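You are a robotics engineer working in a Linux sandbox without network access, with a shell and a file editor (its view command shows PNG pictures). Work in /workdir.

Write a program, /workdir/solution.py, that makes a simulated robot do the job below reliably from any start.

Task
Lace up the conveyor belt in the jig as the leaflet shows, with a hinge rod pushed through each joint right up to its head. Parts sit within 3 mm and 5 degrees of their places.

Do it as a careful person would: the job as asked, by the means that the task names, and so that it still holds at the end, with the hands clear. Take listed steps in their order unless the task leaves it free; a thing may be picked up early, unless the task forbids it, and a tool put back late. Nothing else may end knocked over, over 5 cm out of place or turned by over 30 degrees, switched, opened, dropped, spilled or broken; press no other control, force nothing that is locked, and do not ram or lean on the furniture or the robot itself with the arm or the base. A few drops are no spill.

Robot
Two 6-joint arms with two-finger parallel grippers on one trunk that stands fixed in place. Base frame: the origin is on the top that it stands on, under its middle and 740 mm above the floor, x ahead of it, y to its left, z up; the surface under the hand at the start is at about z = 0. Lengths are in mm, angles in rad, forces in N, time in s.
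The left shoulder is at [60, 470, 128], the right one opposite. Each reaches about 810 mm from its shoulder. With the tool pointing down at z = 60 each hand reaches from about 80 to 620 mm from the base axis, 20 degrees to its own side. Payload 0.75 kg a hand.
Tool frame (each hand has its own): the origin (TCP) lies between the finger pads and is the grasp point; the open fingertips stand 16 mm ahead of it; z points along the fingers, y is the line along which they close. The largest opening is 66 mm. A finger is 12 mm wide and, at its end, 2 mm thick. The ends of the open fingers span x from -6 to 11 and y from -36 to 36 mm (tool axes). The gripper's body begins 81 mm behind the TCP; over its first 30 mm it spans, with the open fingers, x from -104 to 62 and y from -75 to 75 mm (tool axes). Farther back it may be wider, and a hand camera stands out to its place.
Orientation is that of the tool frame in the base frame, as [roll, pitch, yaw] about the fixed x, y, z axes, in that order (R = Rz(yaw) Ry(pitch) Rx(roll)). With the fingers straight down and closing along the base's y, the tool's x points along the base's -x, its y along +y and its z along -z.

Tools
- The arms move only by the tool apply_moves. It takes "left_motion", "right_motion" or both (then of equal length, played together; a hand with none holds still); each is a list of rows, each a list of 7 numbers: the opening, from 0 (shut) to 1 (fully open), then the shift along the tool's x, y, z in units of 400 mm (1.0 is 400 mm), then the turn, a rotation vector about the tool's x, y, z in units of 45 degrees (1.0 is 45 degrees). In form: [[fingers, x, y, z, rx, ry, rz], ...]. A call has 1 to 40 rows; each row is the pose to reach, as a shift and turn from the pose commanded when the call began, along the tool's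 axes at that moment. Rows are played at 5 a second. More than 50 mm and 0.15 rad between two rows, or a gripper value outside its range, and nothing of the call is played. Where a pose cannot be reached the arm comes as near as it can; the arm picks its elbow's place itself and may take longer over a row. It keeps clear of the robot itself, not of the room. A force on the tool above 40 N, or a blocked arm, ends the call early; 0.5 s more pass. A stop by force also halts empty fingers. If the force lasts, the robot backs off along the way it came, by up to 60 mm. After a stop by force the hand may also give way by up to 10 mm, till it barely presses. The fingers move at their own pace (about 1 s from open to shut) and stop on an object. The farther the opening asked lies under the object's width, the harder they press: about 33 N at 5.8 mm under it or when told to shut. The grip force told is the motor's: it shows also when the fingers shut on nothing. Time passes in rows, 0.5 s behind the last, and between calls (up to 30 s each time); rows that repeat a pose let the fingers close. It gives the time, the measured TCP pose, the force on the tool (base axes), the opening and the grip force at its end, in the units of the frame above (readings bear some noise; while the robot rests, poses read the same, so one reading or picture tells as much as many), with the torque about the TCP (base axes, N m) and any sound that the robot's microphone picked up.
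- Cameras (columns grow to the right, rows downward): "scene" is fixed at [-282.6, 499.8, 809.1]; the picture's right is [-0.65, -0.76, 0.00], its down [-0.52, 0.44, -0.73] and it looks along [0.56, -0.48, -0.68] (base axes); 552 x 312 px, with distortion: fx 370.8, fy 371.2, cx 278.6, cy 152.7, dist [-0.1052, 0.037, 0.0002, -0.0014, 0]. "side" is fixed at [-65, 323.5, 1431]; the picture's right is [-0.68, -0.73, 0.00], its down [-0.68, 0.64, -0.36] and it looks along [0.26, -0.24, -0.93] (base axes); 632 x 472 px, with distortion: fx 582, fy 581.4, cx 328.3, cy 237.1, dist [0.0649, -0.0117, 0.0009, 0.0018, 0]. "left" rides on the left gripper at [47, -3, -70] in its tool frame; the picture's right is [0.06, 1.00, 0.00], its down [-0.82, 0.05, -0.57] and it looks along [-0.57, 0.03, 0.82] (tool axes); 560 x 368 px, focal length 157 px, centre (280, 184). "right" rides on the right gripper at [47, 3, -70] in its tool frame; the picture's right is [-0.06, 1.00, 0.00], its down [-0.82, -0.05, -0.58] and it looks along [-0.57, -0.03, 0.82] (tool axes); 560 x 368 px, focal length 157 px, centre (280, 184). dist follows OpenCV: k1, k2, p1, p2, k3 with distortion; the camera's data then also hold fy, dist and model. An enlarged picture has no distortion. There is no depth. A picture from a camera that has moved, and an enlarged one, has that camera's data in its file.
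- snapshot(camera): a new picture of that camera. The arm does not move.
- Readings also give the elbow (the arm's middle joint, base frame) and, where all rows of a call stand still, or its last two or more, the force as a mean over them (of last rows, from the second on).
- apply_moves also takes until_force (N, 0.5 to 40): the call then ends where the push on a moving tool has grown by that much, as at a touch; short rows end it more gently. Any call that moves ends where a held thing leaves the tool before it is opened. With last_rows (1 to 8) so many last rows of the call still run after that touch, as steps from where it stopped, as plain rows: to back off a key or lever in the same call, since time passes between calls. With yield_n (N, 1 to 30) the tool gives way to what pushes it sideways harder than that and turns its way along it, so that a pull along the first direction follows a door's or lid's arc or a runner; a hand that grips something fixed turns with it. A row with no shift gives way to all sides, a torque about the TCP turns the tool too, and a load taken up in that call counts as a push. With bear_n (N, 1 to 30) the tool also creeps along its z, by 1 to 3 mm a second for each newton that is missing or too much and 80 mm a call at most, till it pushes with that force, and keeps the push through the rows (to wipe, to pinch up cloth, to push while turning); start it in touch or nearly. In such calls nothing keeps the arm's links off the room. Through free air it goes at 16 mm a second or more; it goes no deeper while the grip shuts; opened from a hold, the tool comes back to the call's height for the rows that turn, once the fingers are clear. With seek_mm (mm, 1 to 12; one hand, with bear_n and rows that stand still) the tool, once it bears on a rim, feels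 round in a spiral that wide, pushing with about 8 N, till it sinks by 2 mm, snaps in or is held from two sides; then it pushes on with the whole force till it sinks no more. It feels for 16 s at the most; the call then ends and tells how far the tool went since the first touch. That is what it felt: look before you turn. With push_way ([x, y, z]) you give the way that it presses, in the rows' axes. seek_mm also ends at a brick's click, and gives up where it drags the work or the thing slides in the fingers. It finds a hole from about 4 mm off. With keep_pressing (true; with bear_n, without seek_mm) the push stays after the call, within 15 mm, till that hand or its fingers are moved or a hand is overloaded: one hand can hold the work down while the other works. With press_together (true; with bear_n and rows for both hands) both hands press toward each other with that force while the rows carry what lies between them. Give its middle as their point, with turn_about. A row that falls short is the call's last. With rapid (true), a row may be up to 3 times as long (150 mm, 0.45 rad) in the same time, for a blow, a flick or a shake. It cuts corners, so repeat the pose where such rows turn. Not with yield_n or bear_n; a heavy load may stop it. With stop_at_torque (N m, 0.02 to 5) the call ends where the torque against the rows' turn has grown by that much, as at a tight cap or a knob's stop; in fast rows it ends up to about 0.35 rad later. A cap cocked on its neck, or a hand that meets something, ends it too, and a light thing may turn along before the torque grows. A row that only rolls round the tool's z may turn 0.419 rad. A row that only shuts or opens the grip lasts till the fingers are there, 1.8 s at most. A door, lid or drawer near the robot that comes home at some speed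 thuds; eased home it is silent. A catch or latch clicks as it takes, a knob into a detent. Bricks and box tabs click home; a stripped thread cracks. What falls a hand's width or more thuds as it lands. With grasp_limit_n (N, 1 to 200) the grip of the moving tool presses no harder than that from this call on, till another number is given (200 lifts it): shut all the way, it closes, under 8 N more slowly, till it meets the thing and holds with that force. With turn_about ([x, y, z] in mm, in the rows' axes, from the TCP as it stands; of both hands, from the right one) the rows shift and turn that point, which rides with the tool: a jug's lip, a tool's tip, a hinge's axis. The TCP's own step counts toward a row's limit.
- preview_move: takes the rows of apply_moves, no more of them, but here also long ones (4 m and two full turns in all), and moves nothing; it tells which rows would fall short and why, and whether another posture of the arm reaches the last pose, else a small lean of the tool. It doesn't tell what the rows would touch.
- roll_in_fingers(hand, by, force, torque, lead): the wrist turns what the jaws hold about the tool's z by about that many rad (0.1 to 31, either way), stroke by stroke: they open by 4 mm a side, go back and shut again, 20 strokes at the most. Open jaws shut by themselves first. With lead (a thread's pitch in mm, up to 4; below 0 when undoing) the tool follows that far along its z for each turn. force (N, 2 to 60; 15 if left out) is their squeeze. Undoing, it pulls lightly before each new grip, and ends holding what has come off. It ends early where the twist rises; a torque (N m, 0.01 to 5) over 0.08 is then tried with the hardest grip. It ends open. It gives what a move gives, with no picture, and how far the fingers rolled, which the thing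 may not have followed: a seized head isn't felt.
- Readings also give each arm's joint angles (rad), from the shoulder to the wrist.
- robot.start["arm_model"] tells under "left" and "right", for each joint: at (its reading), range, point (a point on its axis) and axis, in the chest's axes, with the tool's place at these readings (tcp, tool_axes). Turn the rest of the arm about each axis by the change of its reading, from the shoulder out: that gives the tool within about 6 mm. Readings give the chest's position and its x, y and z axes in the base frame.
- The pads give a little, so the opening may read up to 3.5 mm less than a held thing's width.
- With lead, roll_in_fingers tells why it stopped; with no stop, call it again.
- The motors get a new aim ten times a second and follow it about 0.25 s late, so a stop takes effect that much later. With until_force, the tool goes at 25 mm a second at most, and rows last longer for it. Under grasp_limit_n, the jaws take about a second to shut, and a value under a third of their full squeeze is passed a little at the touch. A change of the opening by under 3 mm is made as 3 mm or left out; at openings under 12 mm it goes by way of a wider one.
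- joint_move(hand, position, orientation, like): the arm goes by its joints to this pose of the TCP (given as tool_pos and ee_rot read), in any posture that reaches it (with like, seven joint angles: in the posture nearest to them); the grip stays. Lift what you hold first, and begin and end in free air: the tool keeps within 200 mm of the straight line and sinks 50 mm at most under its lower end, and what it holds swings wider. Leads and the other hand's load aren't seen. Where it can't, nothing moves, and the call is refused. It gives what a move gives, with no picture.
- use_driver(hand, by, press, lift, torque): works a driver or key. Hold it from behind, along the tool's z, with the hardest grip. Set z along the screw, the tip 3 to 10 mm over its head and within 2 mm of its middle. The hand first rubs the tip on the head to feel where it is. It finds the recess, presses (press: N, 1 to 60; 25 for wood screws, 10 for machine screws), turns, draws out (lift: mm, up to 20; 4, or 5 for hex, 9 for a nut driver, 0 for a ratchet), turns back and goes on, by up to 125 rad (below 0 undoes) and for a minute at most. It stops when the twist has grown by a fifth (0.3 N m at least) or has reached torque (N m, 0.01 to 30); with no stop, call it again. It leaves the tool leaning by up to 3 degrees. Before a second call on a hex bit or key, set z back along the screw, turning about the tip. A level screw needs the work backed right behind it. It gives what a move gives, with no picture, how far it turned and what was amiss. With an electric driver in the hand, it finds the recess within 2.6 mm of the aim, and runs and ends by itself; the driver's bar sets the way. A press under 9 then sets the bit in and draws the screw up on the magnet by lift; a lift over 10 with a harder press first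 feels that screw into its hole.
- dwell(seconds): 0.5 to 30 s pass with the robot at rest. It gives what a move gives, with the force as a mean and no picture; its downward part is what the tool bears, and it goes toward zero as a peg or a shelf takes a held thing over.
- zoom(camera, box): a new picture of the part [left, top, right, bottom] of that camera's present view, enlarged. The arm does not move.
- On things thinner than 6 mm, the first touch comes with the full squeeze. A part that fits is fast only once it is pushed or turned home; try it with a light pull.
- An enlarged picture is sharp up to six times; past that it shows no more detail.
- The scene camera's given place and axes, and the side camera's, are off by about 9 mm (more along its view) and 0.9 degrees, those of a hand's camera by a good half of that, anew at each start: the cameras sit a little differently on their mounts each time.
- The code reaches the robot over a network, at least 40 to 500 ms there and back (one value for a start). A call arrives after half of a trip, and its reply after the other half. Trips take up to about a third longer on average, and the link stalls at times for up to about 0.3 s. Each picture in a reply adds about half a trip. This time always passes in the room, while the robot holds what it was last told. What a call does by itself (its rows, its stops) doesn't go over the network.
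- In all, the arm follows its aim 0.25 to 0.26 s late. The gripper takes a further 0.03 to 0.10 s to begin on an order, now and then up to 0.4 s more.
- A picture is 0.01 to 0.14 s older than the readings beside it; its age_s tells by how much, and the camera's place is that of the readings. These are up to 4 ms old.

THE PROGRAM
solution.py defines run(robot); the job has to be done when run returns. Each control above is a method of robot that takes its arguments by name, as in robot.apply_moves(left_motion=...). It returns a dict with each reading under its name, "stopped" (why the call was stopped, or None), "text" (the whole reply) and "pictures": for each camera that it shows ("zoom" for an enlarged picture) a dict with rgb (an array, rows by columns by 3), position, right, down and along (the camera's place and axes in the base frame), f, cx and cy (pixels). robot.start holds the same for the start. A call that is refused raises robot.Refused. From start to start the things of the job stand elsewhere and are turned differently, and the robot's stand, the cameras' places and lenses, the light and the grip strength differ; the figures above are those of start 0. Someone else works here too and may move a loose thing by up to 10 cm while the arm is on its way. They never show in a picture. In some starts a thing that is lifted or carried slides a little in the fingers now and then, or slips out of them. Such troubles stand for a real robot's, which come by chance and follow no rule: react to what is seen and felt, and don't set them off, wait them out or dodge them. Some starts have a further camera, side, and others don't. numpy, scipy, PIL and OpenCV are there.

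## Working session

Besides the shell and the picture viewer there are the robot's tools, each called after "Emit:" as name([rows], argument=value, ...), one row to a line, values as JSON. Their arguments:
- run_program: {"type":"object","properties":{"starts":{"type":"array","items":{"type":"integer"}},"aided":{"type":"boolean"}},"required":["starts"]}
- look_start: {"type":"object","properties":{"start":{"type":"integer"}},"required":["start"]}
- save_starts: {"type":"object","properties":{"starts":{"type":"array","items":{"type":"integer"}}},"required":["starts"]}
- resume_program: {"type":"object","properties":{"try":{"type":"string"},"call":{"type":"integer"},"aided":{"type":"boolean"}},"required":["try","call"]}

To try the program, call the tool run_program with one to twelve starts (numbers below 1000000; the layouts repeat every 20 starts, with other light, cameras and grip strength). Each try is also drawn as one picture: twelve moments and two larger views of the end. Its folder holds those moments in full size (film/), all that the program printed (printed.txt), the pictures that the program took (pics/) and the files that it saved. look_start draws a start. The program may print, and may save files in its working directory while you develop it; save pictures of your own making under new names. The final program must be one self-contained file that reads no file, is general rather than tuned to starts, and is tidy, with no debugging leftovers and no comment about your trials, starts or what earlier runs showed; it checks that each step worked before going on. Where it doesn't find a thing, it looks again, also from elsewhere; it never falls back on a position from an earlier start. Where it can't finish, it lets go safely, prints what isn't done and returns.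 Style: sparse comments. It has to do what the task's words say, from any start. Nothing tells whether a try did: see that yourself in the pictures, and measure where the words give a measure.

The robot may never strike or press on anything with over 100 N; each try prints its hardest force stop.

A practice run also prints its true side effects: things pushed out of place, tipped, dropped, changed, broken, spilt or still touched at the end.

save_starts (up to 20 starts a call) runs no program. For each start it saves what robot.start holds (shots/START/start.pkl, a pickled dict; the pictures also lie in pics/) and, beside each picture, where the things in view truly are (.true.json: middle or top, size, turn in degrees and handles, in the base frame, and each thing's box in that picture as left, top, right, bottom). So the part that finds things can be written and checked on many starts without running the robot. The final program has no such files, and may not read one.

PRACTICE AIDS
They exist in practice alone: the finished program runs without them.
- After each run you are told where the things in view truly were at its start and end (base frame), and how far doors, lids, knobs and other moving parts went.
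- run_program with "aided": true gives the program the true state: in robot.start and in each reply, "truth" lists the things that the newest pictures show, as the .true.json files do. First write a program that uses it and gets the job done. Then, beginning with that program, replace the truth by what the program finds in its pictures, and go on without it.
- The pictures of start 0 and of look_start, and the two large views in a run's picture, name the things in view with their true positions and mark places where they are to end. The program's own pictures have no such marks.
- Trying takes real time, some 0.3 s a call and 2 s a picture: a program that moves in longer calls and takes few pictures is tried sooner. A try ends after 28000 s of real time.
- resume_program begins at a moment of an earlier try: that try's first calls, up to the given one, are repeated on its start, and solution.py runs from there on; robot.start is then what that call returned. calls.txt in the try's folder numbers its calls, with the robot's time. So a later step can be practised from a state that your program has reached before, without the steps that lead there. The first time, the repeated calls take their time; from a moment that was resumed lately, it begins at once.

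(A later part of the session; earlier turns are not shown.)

View /workdir/pics/m0.png

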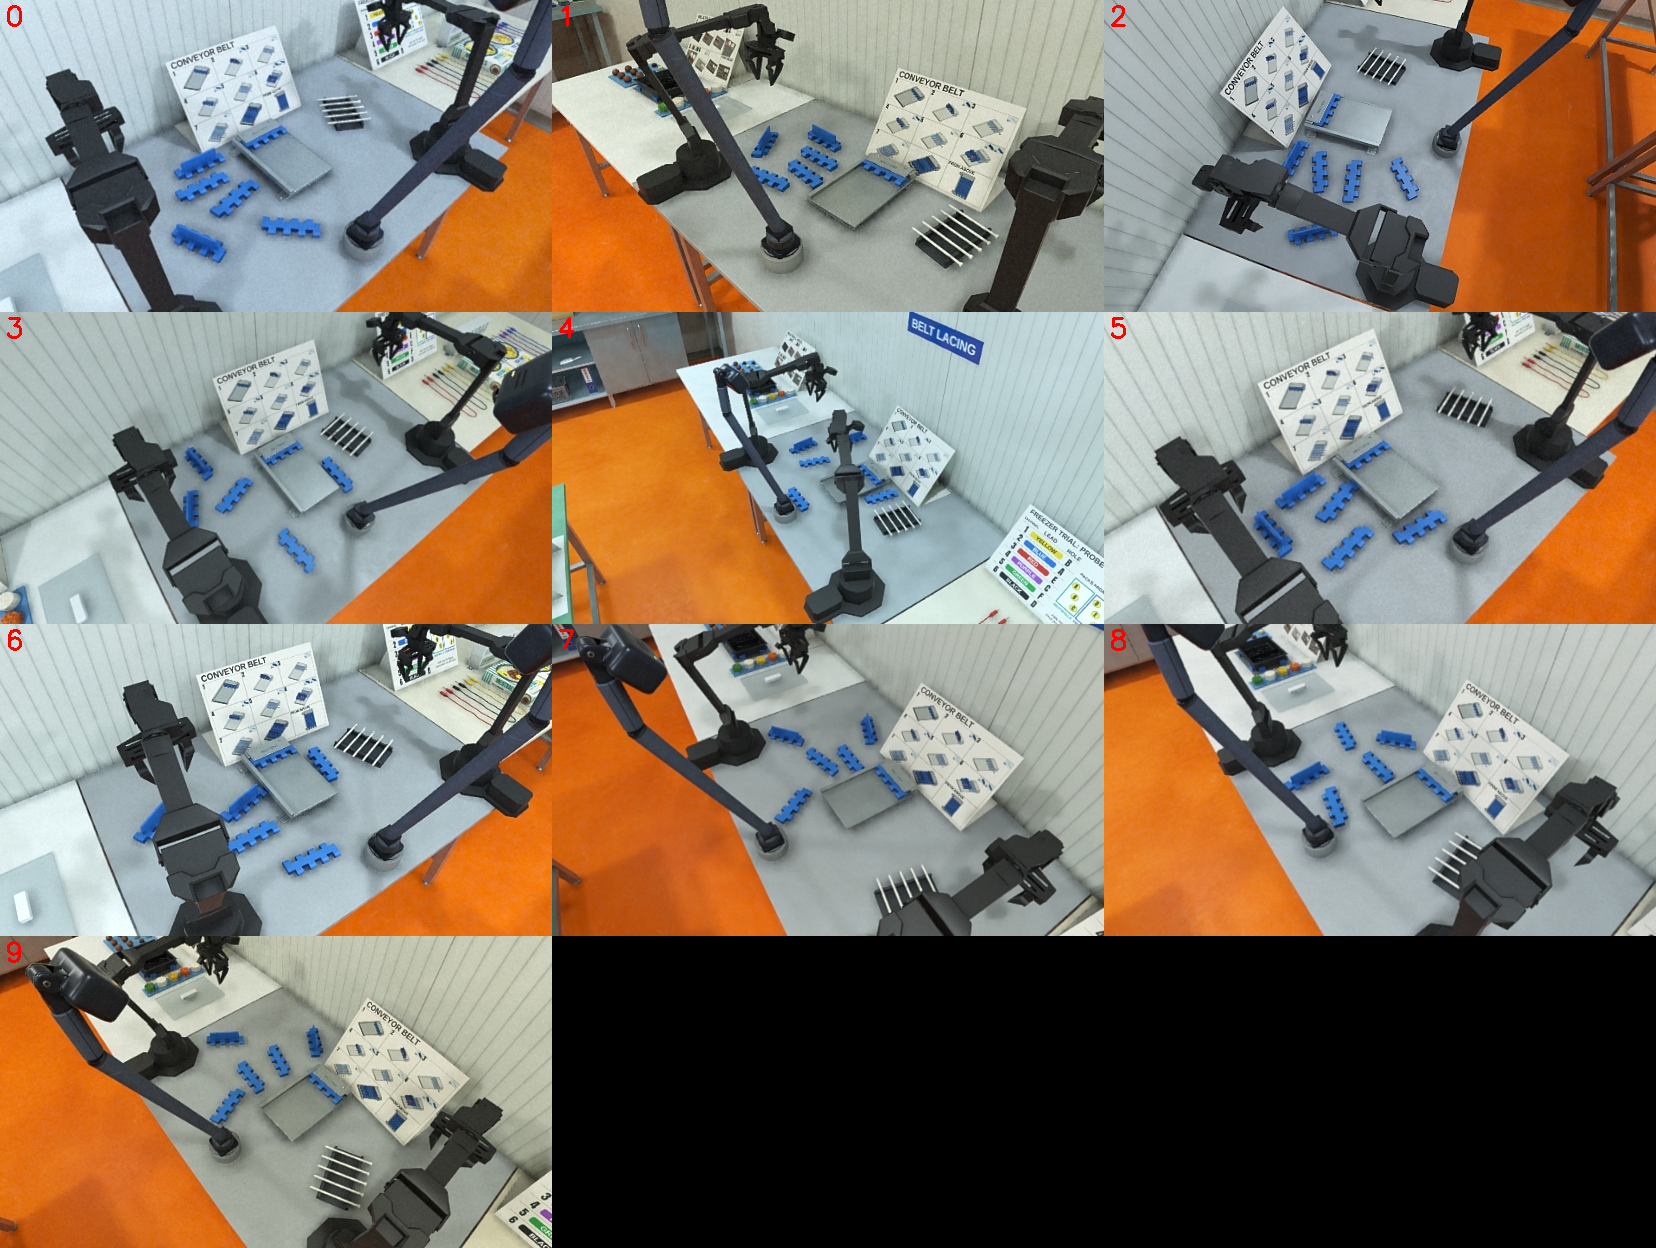

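View /workdir/pics/m1.png

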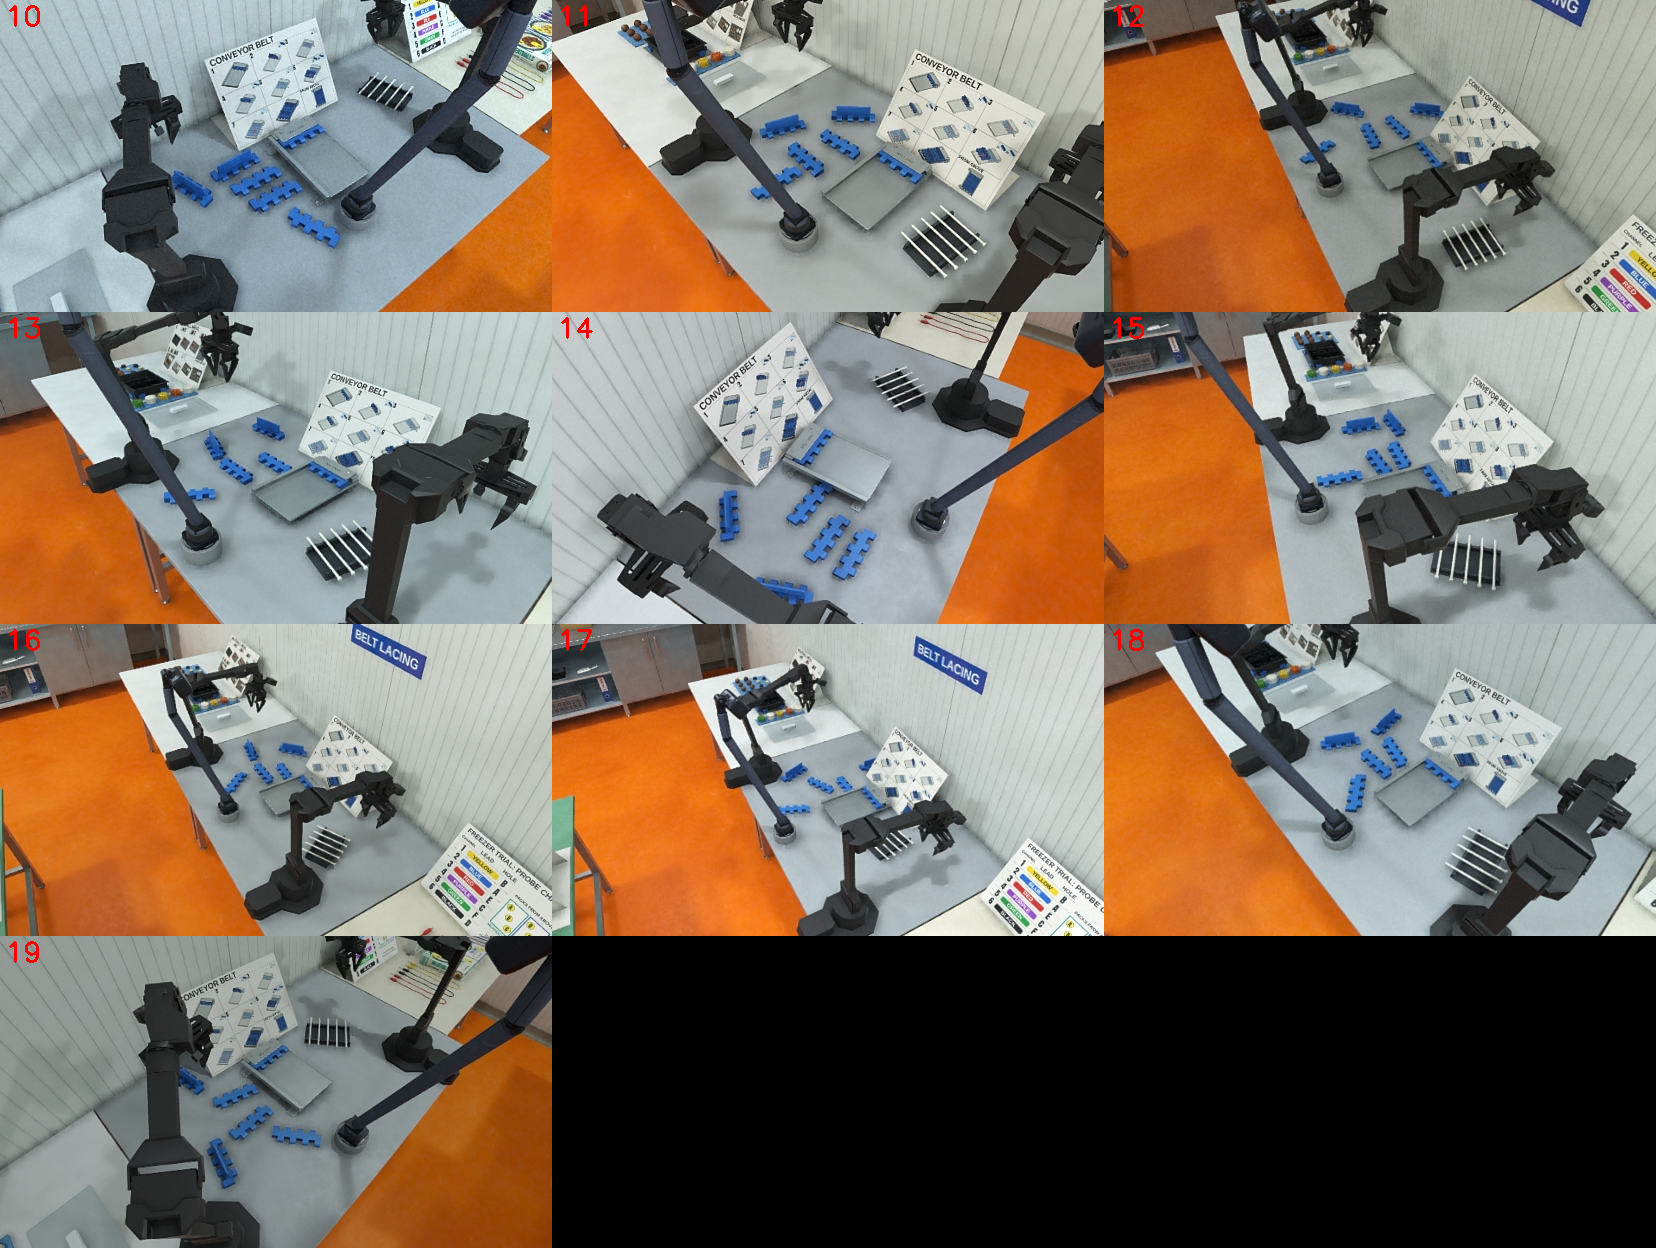

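```bash
cd /workdir; cat > solution.py <<'EOF'
import numpy as np, cv2, pickle
def proj(c,P):
    d=np.array(P,float)-c['position']
    return np.array([c['cx']+c['f']*(d@c['right'])/(d@c['along']), c['cy']+c['f']*(d@c['down'])/(d@c['along'])])
def run(robot):
    print([m for m in dir(robot) if not m.startswith('_')])
    print(robot.start.get('truth'))
    c=robot.start['pictures']['scene']
    for P,w in (((560,-90,133),100),((500,0,200),45),((500,-160,200),45),((450,0,70),45),((450,-160,70),45),((330,0,10),60),((400,0,10),30),((350,-350,10),40)):
        u=proj(c,P)
        r=robot.zoom(camera='scene',box=[u[0]-w,u[1]-w*.75,u[0]+w,u[1]+w*.75])
        z=r['pictures']['zoom']
        print(r['text'],z['rgb'].shape,{k:v for k,v in z.items() if k!='rgb'})
EOF
```

```text
(no output)
```

Emit:
run_program(starts=[1], aided=true)

```text
start 1: the program ran to its end; ended at 2 s after 8 calls; force stops 0; side effects: none; picture: runs/002_start1/film.png
truly, at the start (base frame, mm): flight module middle [295.0, 432.0, 26.0], turned -147.0 degrees; hinge rod middle [256.0, -262.0, 25.0], turned -11.0 degrees; flat belt module middle [175.0, 269.0, 8.0], turned 101.0 degrees; hinge rod middle [292.0, -269.0, 25.0], turned 169.0 degrees; flat belt module middle [267.0, 202.0, 8.0], turned -97.0 degrees; hinge rod middle [326.0, -275.0, 25.0], turned 169.0 degrees; flight module middle [450.0, 296.0, 26.0], turned 87.0 degrees; hinge rod middle [361.0, -282.0, 25.0], turned 169.0 degrees; flat belt module middle [357.0, 231.0, 8.0], turned -90.0 degrees; hinge rod middle [395.0, -288.0, 25.0], turned 169.0 degrees; rod rack middle [326.0, -276.0, 13.0], turned -101.0 degrees; probe chart middle [584.0, -855.0, 133.0], turned -90.0 degrees; leaflet middle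 [568.0, -78.0, 133.0], turned -92.0 degrees
truly, at the end (base frame, mm): flight module middle [295.0, 432.0, 26.0], turned -147.0 degrees; hinge rod middle [256.0, -262.0, 25.0], turned -11.0 degrees; flat belt module middle [175.0, 269.0, 8.0], turned 101.0 degrees; hinge rod middle [292.0, -269.0, 25.0], turned 169.0 degrees; flat belt module middle [267.0, 202.0, 8.0], turned -97.0 degrees; hinge rod middle [326.0, -275.0, 25.0], turned 169.0 degrees; flight module middle [450.0, 296.0, 26.0], turned 87.0 degrees; hinge rod middle [361.0, -282.0, 25.0], turned 169.0 degrees; flat belt module middle [357.0, 231.0, 8.0], turned -90.0 degrees; hinge rod middle [395.0, -288.0, 25.0], turned 169.0 degrees; rod rack middle [326.0, -276.0, 13.0], turned -101.0 degrees; leaflet middle [568.0, -78.0, 133.0], turned -92.0 degrees; probe chart middle [584.0, -855.0, 133.0], turned -90.0 degrees
0]}, {'name': 'leaflet', 'centre': [568.0, -78.0, 133.0], 'size': [420.0, 193.0, 265.0], 'yaw': -92.0, 'tilt': 0, 'foot_top_z': [0.0, 265.0]}]
2.03 times; it has an f, cx and cy of its own (315, 552, 3) {'position': array([-387.6, -534.7,  709. ]), 'right': array([ 0.6751, -0.7377,  0.    ]), 'down': array([-0.4048, -0.3705, -0.836 ]), 'along': array([ 0.6167,  0.5644, -0.5488]), 'f': 785.1, 'cx': 55.6, 'cy': 204.7, 'age_s': 0.067}
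4.59 times; it has an f, cx and cy of its own (315, 552, 3) {'position': array([-387.6, -534.7,  709. ]), 'right': array([ 0.6751, -0.7377,  0.    ]), 'down': array([-0.4048, -0.3705, -0.836 ]), 'along': array([ 0.6167,  0.5644, -0.5488]), 'f': 1776.3, 'cx': -50.6, 'cy': 367.1, 'age_s': 0.052}
4.56 times; it has an f, cx and cy of its own (315, 552, 3) {'position': array([-387.6, -534.7,  709. ]), 'right': array([ 0.6751, -0.7377,  0.    ]), 'down': array([-0.4048, -0.3705, -0.836 ]), 'along': array([ 0.6167,  0.5644, -0.5488]), 'f': 1767.4, 'cx': -283.4, 'cy': 283.4, 'age_s': 0.072}
4.62 times; it has an f, cx and cy of its own (315, 552, 3) {'position': array([-387.6, -534.7,  709. ]), 'right': array([ 0.6751, -0.7377,  0.    ]), 'down': array([-0.4048, -0.3705, -0.836 ]), 'along': array([ 0.6167,  0.5644, -0.5488]), 'f': 1789.9, 'cx': 12.1, 'cy': 161.6, 'age_s': 0.046}
4.58 times; it has an f, cx and cy of its own (315, 552, 3) {'position': array([-387.6, -534.7,  709. ]), 'right': array([ 0.6751, -0.7377,  0.    ]), 'down': array([-0.4048, -0.3705, -0.836 ]), 'along': array([ 0.6167,  0.5644, -0.5488]), 'f': 1774.0, 'cx': -206.6, 'cy': 62.9, 'age_s': 0.077}
3.46 times; it has an f, cx and cy of its own (315, 552, 3) {'position': array([-387.6, -534.7,  709. ]), 'right': array([ 0.6751, -0.7377,  0.    ]), 'down': array([-0.4048, -0.3705, -0.836 ]), 'along': array([ 0.6167,  0.5644, -0.5488]), 'f': 1340.8, 'cx': 167.4, 'cy': 42.1, 'age_s': 0.051}
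6.97 times; it has an f, cx and cy of its own (315, 552, 3) {'position': array([-387.6, -534.7,  709. ]), 'right': array([ 0.6751, -0.7377,  0.    ]), 'down': array([-0.4048, -0.3705, -0.836 ]), 'along': array([ 0.6167,  0.5644, -0.5488]), 'f': 2696.9, 'cx': -42.0, 'cy': 1.1, 'age_s': 0.072}
4.96 times; it has an f, cx and cy of its own (315, 552, 3) {'position': array([-387.6, -534.7,  709. ]), 'right': array([ 0.6751, -0.7377,  0.    ]), 'down': array([-0.4048, -0.3705, -0.836 ]), 'along': array([ 0.6167,  0.5644, -0.5488]), 'f': 1920.0, 'cx': -481.0, 'cy': -297.0, 'age_s': 0.046}
```

```bash
cd /workdir; ls -R runs/002_start1 | head -60; cat runs/002_start1/calls.txt; head -c 600 runs/002_start1/printed.txt
cat > mont.py <<'EOF'
import sys,cv2,numpy as np
def mont(files,out,cols=3,scale=1.0):
    ims=[cv2.imread(f) if isinstance(f,str) else f for f in files]
    ims=[cv2.resize(i,None,fx=scale,fy=scale,interpolation=cv2.INTER_CUBIC if scale>1 else cv2.INTER_AREA) for i in ims]
    h=max(i.shape[0] for i in ims); w=max(i.shape[1] for i in ims)
    rows=(len(ims)+cols-1)//cols
    G=np.zeros((rows*h,cols*w,3),np.uint8)
    for k,i in enumerate(ims):
        G[k//cols*h:k//cols*h+i.shape[0],k%cols*w:k%cols*w+i.shape[1]]=i
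    cv2.imwrite(out,G)
if __name__=='__main__':
    mont(sys.argv[4:],sys.argv[1],int(sys.argv[2]),float(sys.argv[3]))
EOF
python3 mont.py pics/a.png 3 1 runs/002_start1/pics/*zoom*.png
```

```text
runs/002_start1:
calls.txt
film
film.png
pics
printed.txt
solution.py

runs/002_start1/film:
00_0s.png
01_0s.png
02_0s.png
03_0s.png
04_0s.png
05_0s.png
06_2s.png
07_2s.png
08_2s.png
09_2s.png
10_2s.png
11_2s.png

runs/002_start1/pics:
000_left.json
000_left.png
000_right.json
000_right.png
000_scene.json
000_scene.png
000_side.json
000_side.png
001_zoom.json
001_zoom.png
002_zoom.json
002_zoom.png
003_zoom.json
003_zoom.png
004_zoom.json
004_zoom.png
005_zoom.json
005_zoom.png
006_zoom.json
006_zoom.png
007_zoom.json
007_zoom.png
008_zoom.json
008_zoom.png
1 0.1 s zoom
2 0.4 s zoom
3 0.6 s zoom
4 0.8 s zoom
5 1.1 s zoom
6 1.3 s zoom
7 1.5 s zoom
8 1.8 s zoom
['Refused', 'start']
[{'name': 'flight module', 'centre': [295.0, 432.0, 26.0], 'size': [151.0, 54.0, 52.0], 'yaw': -147.0, 'tilt': 0, 'foot_top_z': [0.0, 52.0]}, {'name': 'hinge rod', 'centre': [256.0, -262.0, 25.0], 'size': [10.0, 10.0, 155.0], 'yaw': -11.0, 'tilt': 90, 'foot_top_z': [19.0, 31.0]}, {'name': 'flat belt module', 'centre': [175.0, 269.0, 8.0], 'size': [151.0, 54.0, 16.0], 'yaw': 101.0, 'tilt': 0, 'foot_top_z': [0.0, 16.0]}, {'name': 'hinge rod', 'centre': [292.0, -269.0, 25.0], 'size': [10.0, 10.0, 155.0], 'yaw': 169.0, 'tilt': 90, 'foot_top_z': [19.0, 31.0]}, {'name': 'flat be
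```

View /workdir/pics/a.png

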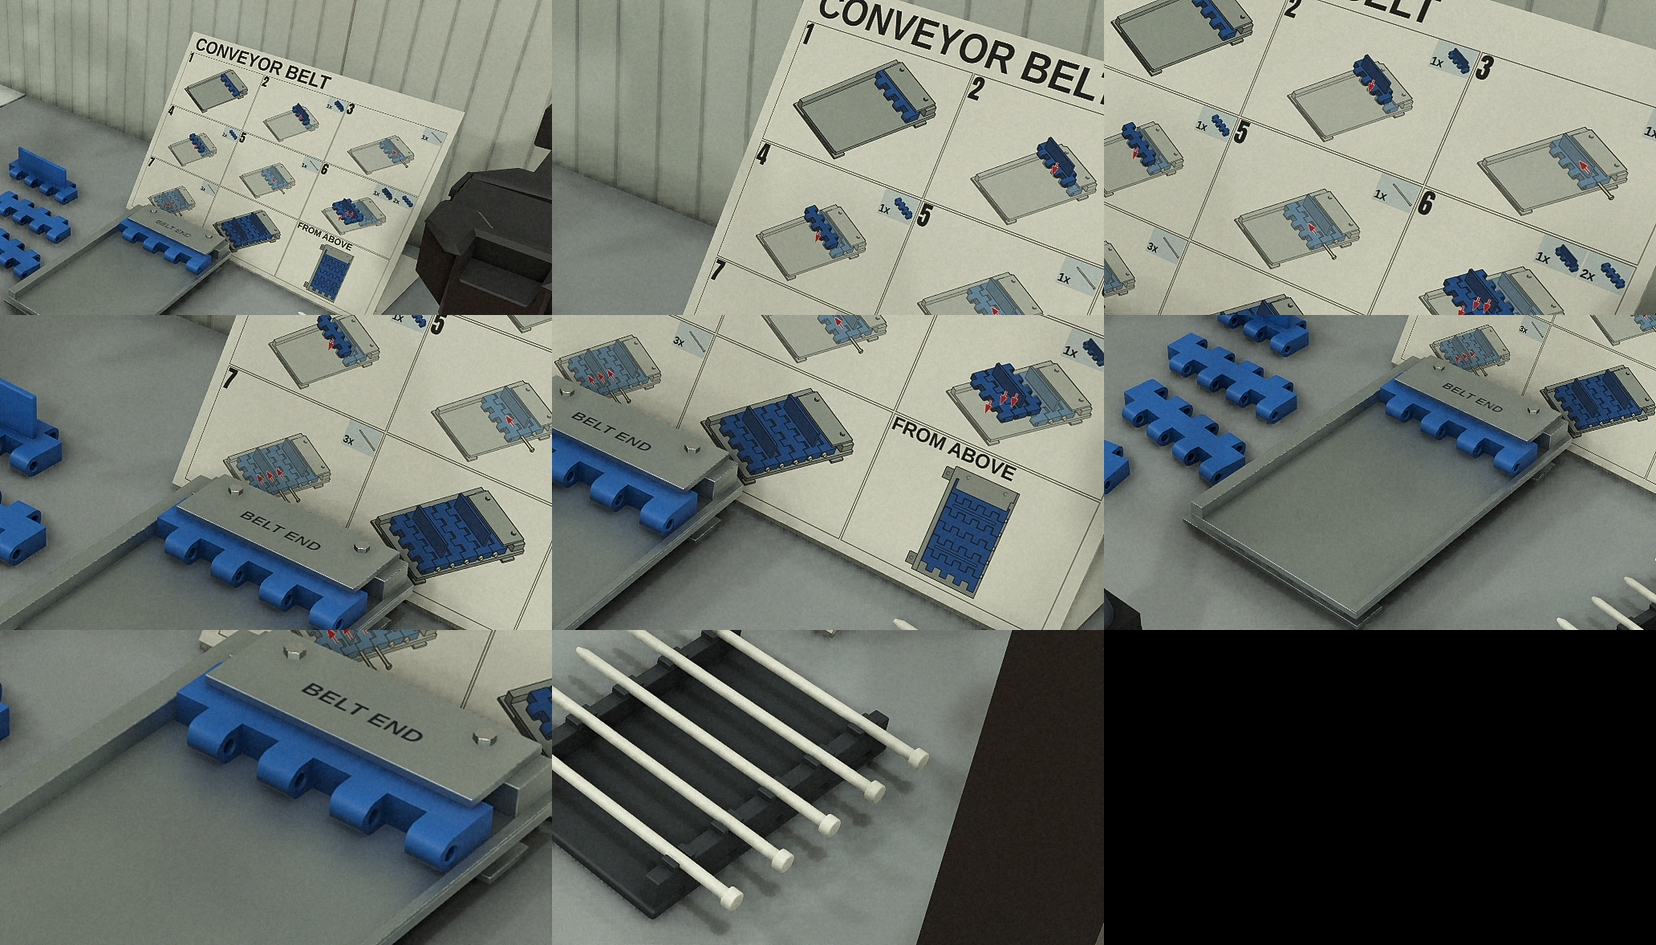

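```bash
cd /workdir; cat > solution.py <<'EOF'
import numpy as np, cv2, pickle
def proj(c,P):
    d=np.array(P,float)-c['position']
    return np.array([c['cx']+c['f']*(d@c['right'])/(d@c['along']), c['cy']+c['f']*(d@c['down'])/(d@c['along'])])
def run(robot):
    out=[]
    for cam in ('scene','side'):
        if cam not in robot.start['pictures']: continue
        c=robot.start['pictures'][cam]
        U=np.array([proj(c,(x,y,z)) for x,z in ((400,0),(680,270)) for y in (-400,170)])
        lo=U.min(0);hi=U.max(0)
        H,W=c['rgb'].shape[:2]
        lo=np.maximum(lo,0);hi=np.minimum(hi,[W,H])
        r=robot.zoom(camera=cam,box=[*lo,*hi])
        out.append(r['pictures']['zoom'])
        print([t for t in r['truth'] if t['name']=='leaflet'])
EOF
```

```text
(no output)
```

Emit:
save_starts(starts=[20,21,22,23,24,25,26,27,28,29,30,31,32,33,34,35,36,37,38,39])

```text
shots/20: start.pkl, pics/000_scene.true.json, pics/000_right.true.json, pics/000_left.true.json, pics/000_side.true.json
shots/21: start.pkl, pics/000_scene.true.json, pics/000_right.true.json, pics/000_left.true.json, pics/000_side.true.json
shots/22: start.pkl, pics/000_scene.true.json, pics/000_right.true.json, pics/000_left.true.json, pics/000_side.true.json
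shots/23: start.pkl, pics/000_scene.true.json, pics/000_right.true.json, pics/000_left.true.json, pics/000_side.true.json
shots/24: start.pkl, pics/000_scene.true.json, pics/000_right.true.json, pics/000_left.true.json, pics/000_side.true.json
shots/25: start.pkl, pics/000_scene.true.json, pics/000_right.true.json, pics/000_left.true.json, pics/000_side.true.json
shots/26: start.pkl, pics/000_scene.true.json, pics/000_right.true.json, pics/000_left.true.json, pics/000_side.true.json
shots/27: start.pkl, pics/000_scene.true.json, pics/000_right.true.json, pics/000_left.true.json, pics/000_side.true.json
shots/28: start.pkl, pics/000_scene.true.json, pics/000_right.true.json, pics/000_left.true.json, pics/000_side.true.json
shots/29: start.pkl, pics/000_scene.true.json, pics/000_right.true.json, pics/000_left.true.json, pics/000_side.true.json
shots/30: start.pkl, pics/000_scene.true.json, pics/000_right.true.json, pics/000_left.true.json, pics/000_side.true.json
shots/31: start.pkl, pics/000_scene.true.json, pics/000_right.true.json, pics/000_left.true.json, pics/000_side.true.json
shots/32: start.pkl, pics/000_scene.true.json, pics/000_right.true.json, pics/000_left.true.json, pics/000_side.true.json
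shots/33: start.pkl, pics/000_scene.true.json, pics/000_right.true.json, pics/000_left.true.json, pics/000_side.true.json
shots/34: start.pkl, pics/000_scene.true.json, pics/000_right.true.json, pics/000_left.true.json, pics/000_side.true.json
shots/35: start.pkl, pics/000_scene.true.json, pics/000_right.true.json, pics/000_left.true.json, pics/000_side.true.json
shots/36: start.pkl, pics/000_scene.true.json, pics/000_right.true.json, pics/000_left.true.json, pics/000_side.true.json
shots/37: start.pkl, pics/000_scene.true.json, pics/000_right.true.json, pics/000_left.true.json, pics/000_side.true.json
shots/38: start.pkl, pics/000_scene.true.json, pics/000_right.true.json, pics/000_left.true.json, pics/000_side.true.json
shots/39: start.pkl, pics/000_scene.true.json, pics/000_right.true.json, pics/000_left.true.json, pics/000_side.true.json
```

```bash
cd /workdir; python3 -c "
import pickle,json,glob
for s in range(40):
    d=pickle.load(open(f'shots/{s}/start.pkl','rb'))
    T={}
    for f in glob.glob(f'shots/{s}/pics/*.true.json'):
        for t in json.load(open(f))['things']:
            T[(t['name'],tuple(t['centre']))]=t
    print(s,[(c,p['f']) for c,p in d['pictures'].items() if c in('scene','side')], d['pictures']['scene']['position'], d['pictures'].get('side',{}).get('position'),[(t['centre'][:2],t['yaw']) for t in T.values() if t['name'] in('leaflet','rod rack')])
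"

```

```text
0 [('scene', 370.8), ('side', 582.0)] [-282.6  499.8  809.1] [ -65.   323.5 1431. ] [([411.0, -366.0], -119.0)]
1 [('scene', 387.2), ('side', 483.8)] [-387.6 -534.7  709. ] [ -16.3  -36.5 1121.8] [([326.0, -276.0], -101.0), ([568.0, -78.0], -92.0)]
2 [('scene', 308.7), ('side', 512.4)] [ 53.8 565.9 965.3] [  49.2 -204.7 1115.2] [([333.0, -277.0], -101.0)]
3 [('scene', 297.3), ('side', 643.9)] [-149.7  437.6  924.3] [-156.1 -170.4 1399.7] [([289.0, -213.0], -79.0)]
4 [('scene', 387.2), ('side', 416.9)] [ -419.6 -1110.3  1236.9] [  38.8   17.4 1101.9] [([396.0, -279.0], -99.0), ([636.0, -58.0], -93.0)]
5 [('scene', 387.2), ('side', 643.9)] [-214.1  485.1  917.7] [-234.9  117.3 1437.4] [([355.0, -407.0], -70.0)]
6 [('scene', 387.2), ('side', 520.2)] [-305.5  547.1  895.9] [-175.7   -6.1 1121.1] [([347.0, -244.0], -70.0)]
7 [('scene', 329.2), ('side', 418.0)] [ -65.5 -492.1  924.8] [  74.1  106.1 1110.1] [([265.0, -349.0], -104.0)]
8 [('scene', 345.9), ('side', 459.3)] [-176.9 -549.   880.4] [-137.7  159.6 1057.9] [([282.0, -310.0], -75.0), ([571.0, -104.0], -95.0)]
9 [('scene', 309.1), ('side', 392.9)] [-148.7 -423.7  937.6] [ 170.4  189.5 1112. ] [([216.0, -307.0], -64.0), ([571.0, -173.0], -96.0)]
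10 [('scene', 370.9), ('side', 582.0)] [-322.1  470.4  877.1] [ -76.2 -219.6 1144.3] [([315.0, -449.0], -72.0), ([489.0, -75.0], -90.0)]
11 [('scene', 378.9), ('side', 364.8)] [-333.2 -465.5  840.5] [ -30.3  109.5 1087.9] [([239.0, -277.0], -99.0), ([519.0, -102.0], -93.0)]
12 [('scene', 385.3), ('side', 385.9)] [-275.7 -909.2 1094.6] [ -54.9   20.  1146.3] [([318.0, -449.0], -96.0), ([573.0, -137.0], -94.0)]
13 [('scene', 384.4), ('side', 643.9)] [-308.9 -664.6  706.5] [-115.2 -192.1 1480.8] [([267.0, -243.0], -104.0)]
14 [('scene', 381.5), ('side', 511.7)] [-14.8 539.9 965.9] [  48.7  -80.8 1166.7] [([288.0, -431.0], -121.0)]
15 [('scene', 349.8), ('side', 551.8)] [ -29.3 -743.3  792.6] [-138.6   76.3 1093.9] [([346.0, -332.0], -125.0)]
16 [('scene', 387.2), ('side', 457.5)] [ -406.4 -1152.   1253.9] [ -59.7  179.  1054.6] [([271.0, -369.0], -62.0), ([582.0, -89.0], -90.0)]
17 [('scene', 387.2), ('side', 441.5)] [ -338.4 -1116.2  1290.2] [  63.2  -71.8 1098.8] [([378.0, -251.0], -82.0)]
18 [('scene', 319.5), ('side', 366.8)] [-215.3 -475.2  859. ] [  63.3   98.9 1072.6] [([255.0, -336.0], -76.0)]
19 [('scene', 298.8), ('side', 470.4)] [-152.2  453.7  853.1] [ -60.4 -173.3 1051.8] [([344.0, -310.0], -52.0)]
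20 [('scene', 387.2), ('side', 526.6)] [-244.5 -933.2 1063.6] [  -2.2   24.4 1138. ] [([411.0, -366.0], -119.0)]
21 [('scene', 387.2), ('side', 511.6)] [-272.8 -430.8  893.5] [ -57.2  271.  1075.7] [([326.0, -276.0], -101.0), ([568.0, -78.0], -92.0)]
22 [('scene', 387.2), ('side', 496.1)] [-376.  -572.4 1213.4] [  80.8 -118.4 1136. ] [([333.0, -277.0], -101.0)]
23 [('scene', 387.2), ('side', 470.3)] [-181.4  777.7 1132.4] [ -37.7  -80.6 1079.1] [([289.0, -213.0], -79.0)]
24 [('scene', 352.9), ('side', 469.3)] [-102.  -515.8  933.8] [ -53.5   73.3 1096.4] [([396.0, -279.0], -99.0)]
25 [('scene', 387.2), ('side', 425.7)] [-453.8 -904.   936.1] [  20.1  108.4 1108.9] [([355.0, -407.0], -70.0)]
26 [('scene', 387.2), ('side', 643.9)] [-385.  -942.5  923.1] [-139.8  -83.3 1493.9] [([347.0, -244.0], -70.0)]
27 [('scene', 287.8), ('side', 469.3)] [  90.7 -712.1  775.3] [  13.9  -98.  1096.3] [([265.0, -349.0], -104.0)]
28 [('scene', 371.6), ('side', 393.8)] [-327.9 -541.   785. ] [ -48.5   69.7 1098.8] [([282.0, -310.0], -75.0), ([571.0, -104.0], -95.0)]
29 [('scene', 322.8), ('side', 425.9)] [-239.5 -493.6  829.4] [  48.3  192.2 1085.7] [([216.0, -307.0], -64.0), ([571.0, -173.0], -96.0)]
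30 [('scene', 367.6), ('side', 562.8)] [-315.5  440.4  969.9] [ -84.8 -108.2 1180.9] [([315.0, -449.0], -72.0), ([489.0, -75.0], -90.0)]
31 [('scene', 387.2), ('side', 498.5)] [-337.   548.8  799.7] [ -22.5  -10.1 1133.2] [([239.0, -277.0], -99.0), ([519.0, -102.0], -93.0)]
32 [('scene', 290.3), ('side', 423.8)] [-162.1  454.9  967.3] [ 309.9  -14.3 1177. ] [([318.0, -449.0], -96.0), ([573.0, -137.0], -94.0)]
33 [('scene', 334.8), ('side', 424.3)] [-148.8 -510.1  959. ] [ -96.   205.  1120.4] [([267.0, -243.0], -104.0)]
34 [('scene', 387.2), ('side', 457.3)] [-364.2 -711.  1172.1] [ -59.8   97.5 1101.2] [([288.0, -431.0], -121.0)]
35 [('scene', 387.2), ('side', 643.9)] [ -702.2 -1169.7  1107.6] [-251.   -19.7 1430.7] [([346.0, -332.0], -125.0)]
36 [('scene', 331.4), ('side', 496.3)] [-116.6  504.6  883.6] [ -33.9 -192.5 1065.6] [([271.0, -369.0], -62.0), ([582.0, -89.0], -90.0)]
37 [('scene', 387.2), ('side', 385.9)] [ -343.8 -1110.7  1345. ] [  -4.9  201.4 1076.9] [([378.0, -251.0], -82.0)]
38 [('scene', 387.2), ('side', 506.0)] [-508.  -801.3  880.7] [  28.6  -64.  1076.5] [([255.0, -336.0], -76.0)]
39 [('scene', 387.2), ('side', 643.9)] [ -621.1 -1049.1  1208.7] [-112.    30.6 1409.8] [([344.0, -310.0], -52.0)]
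```

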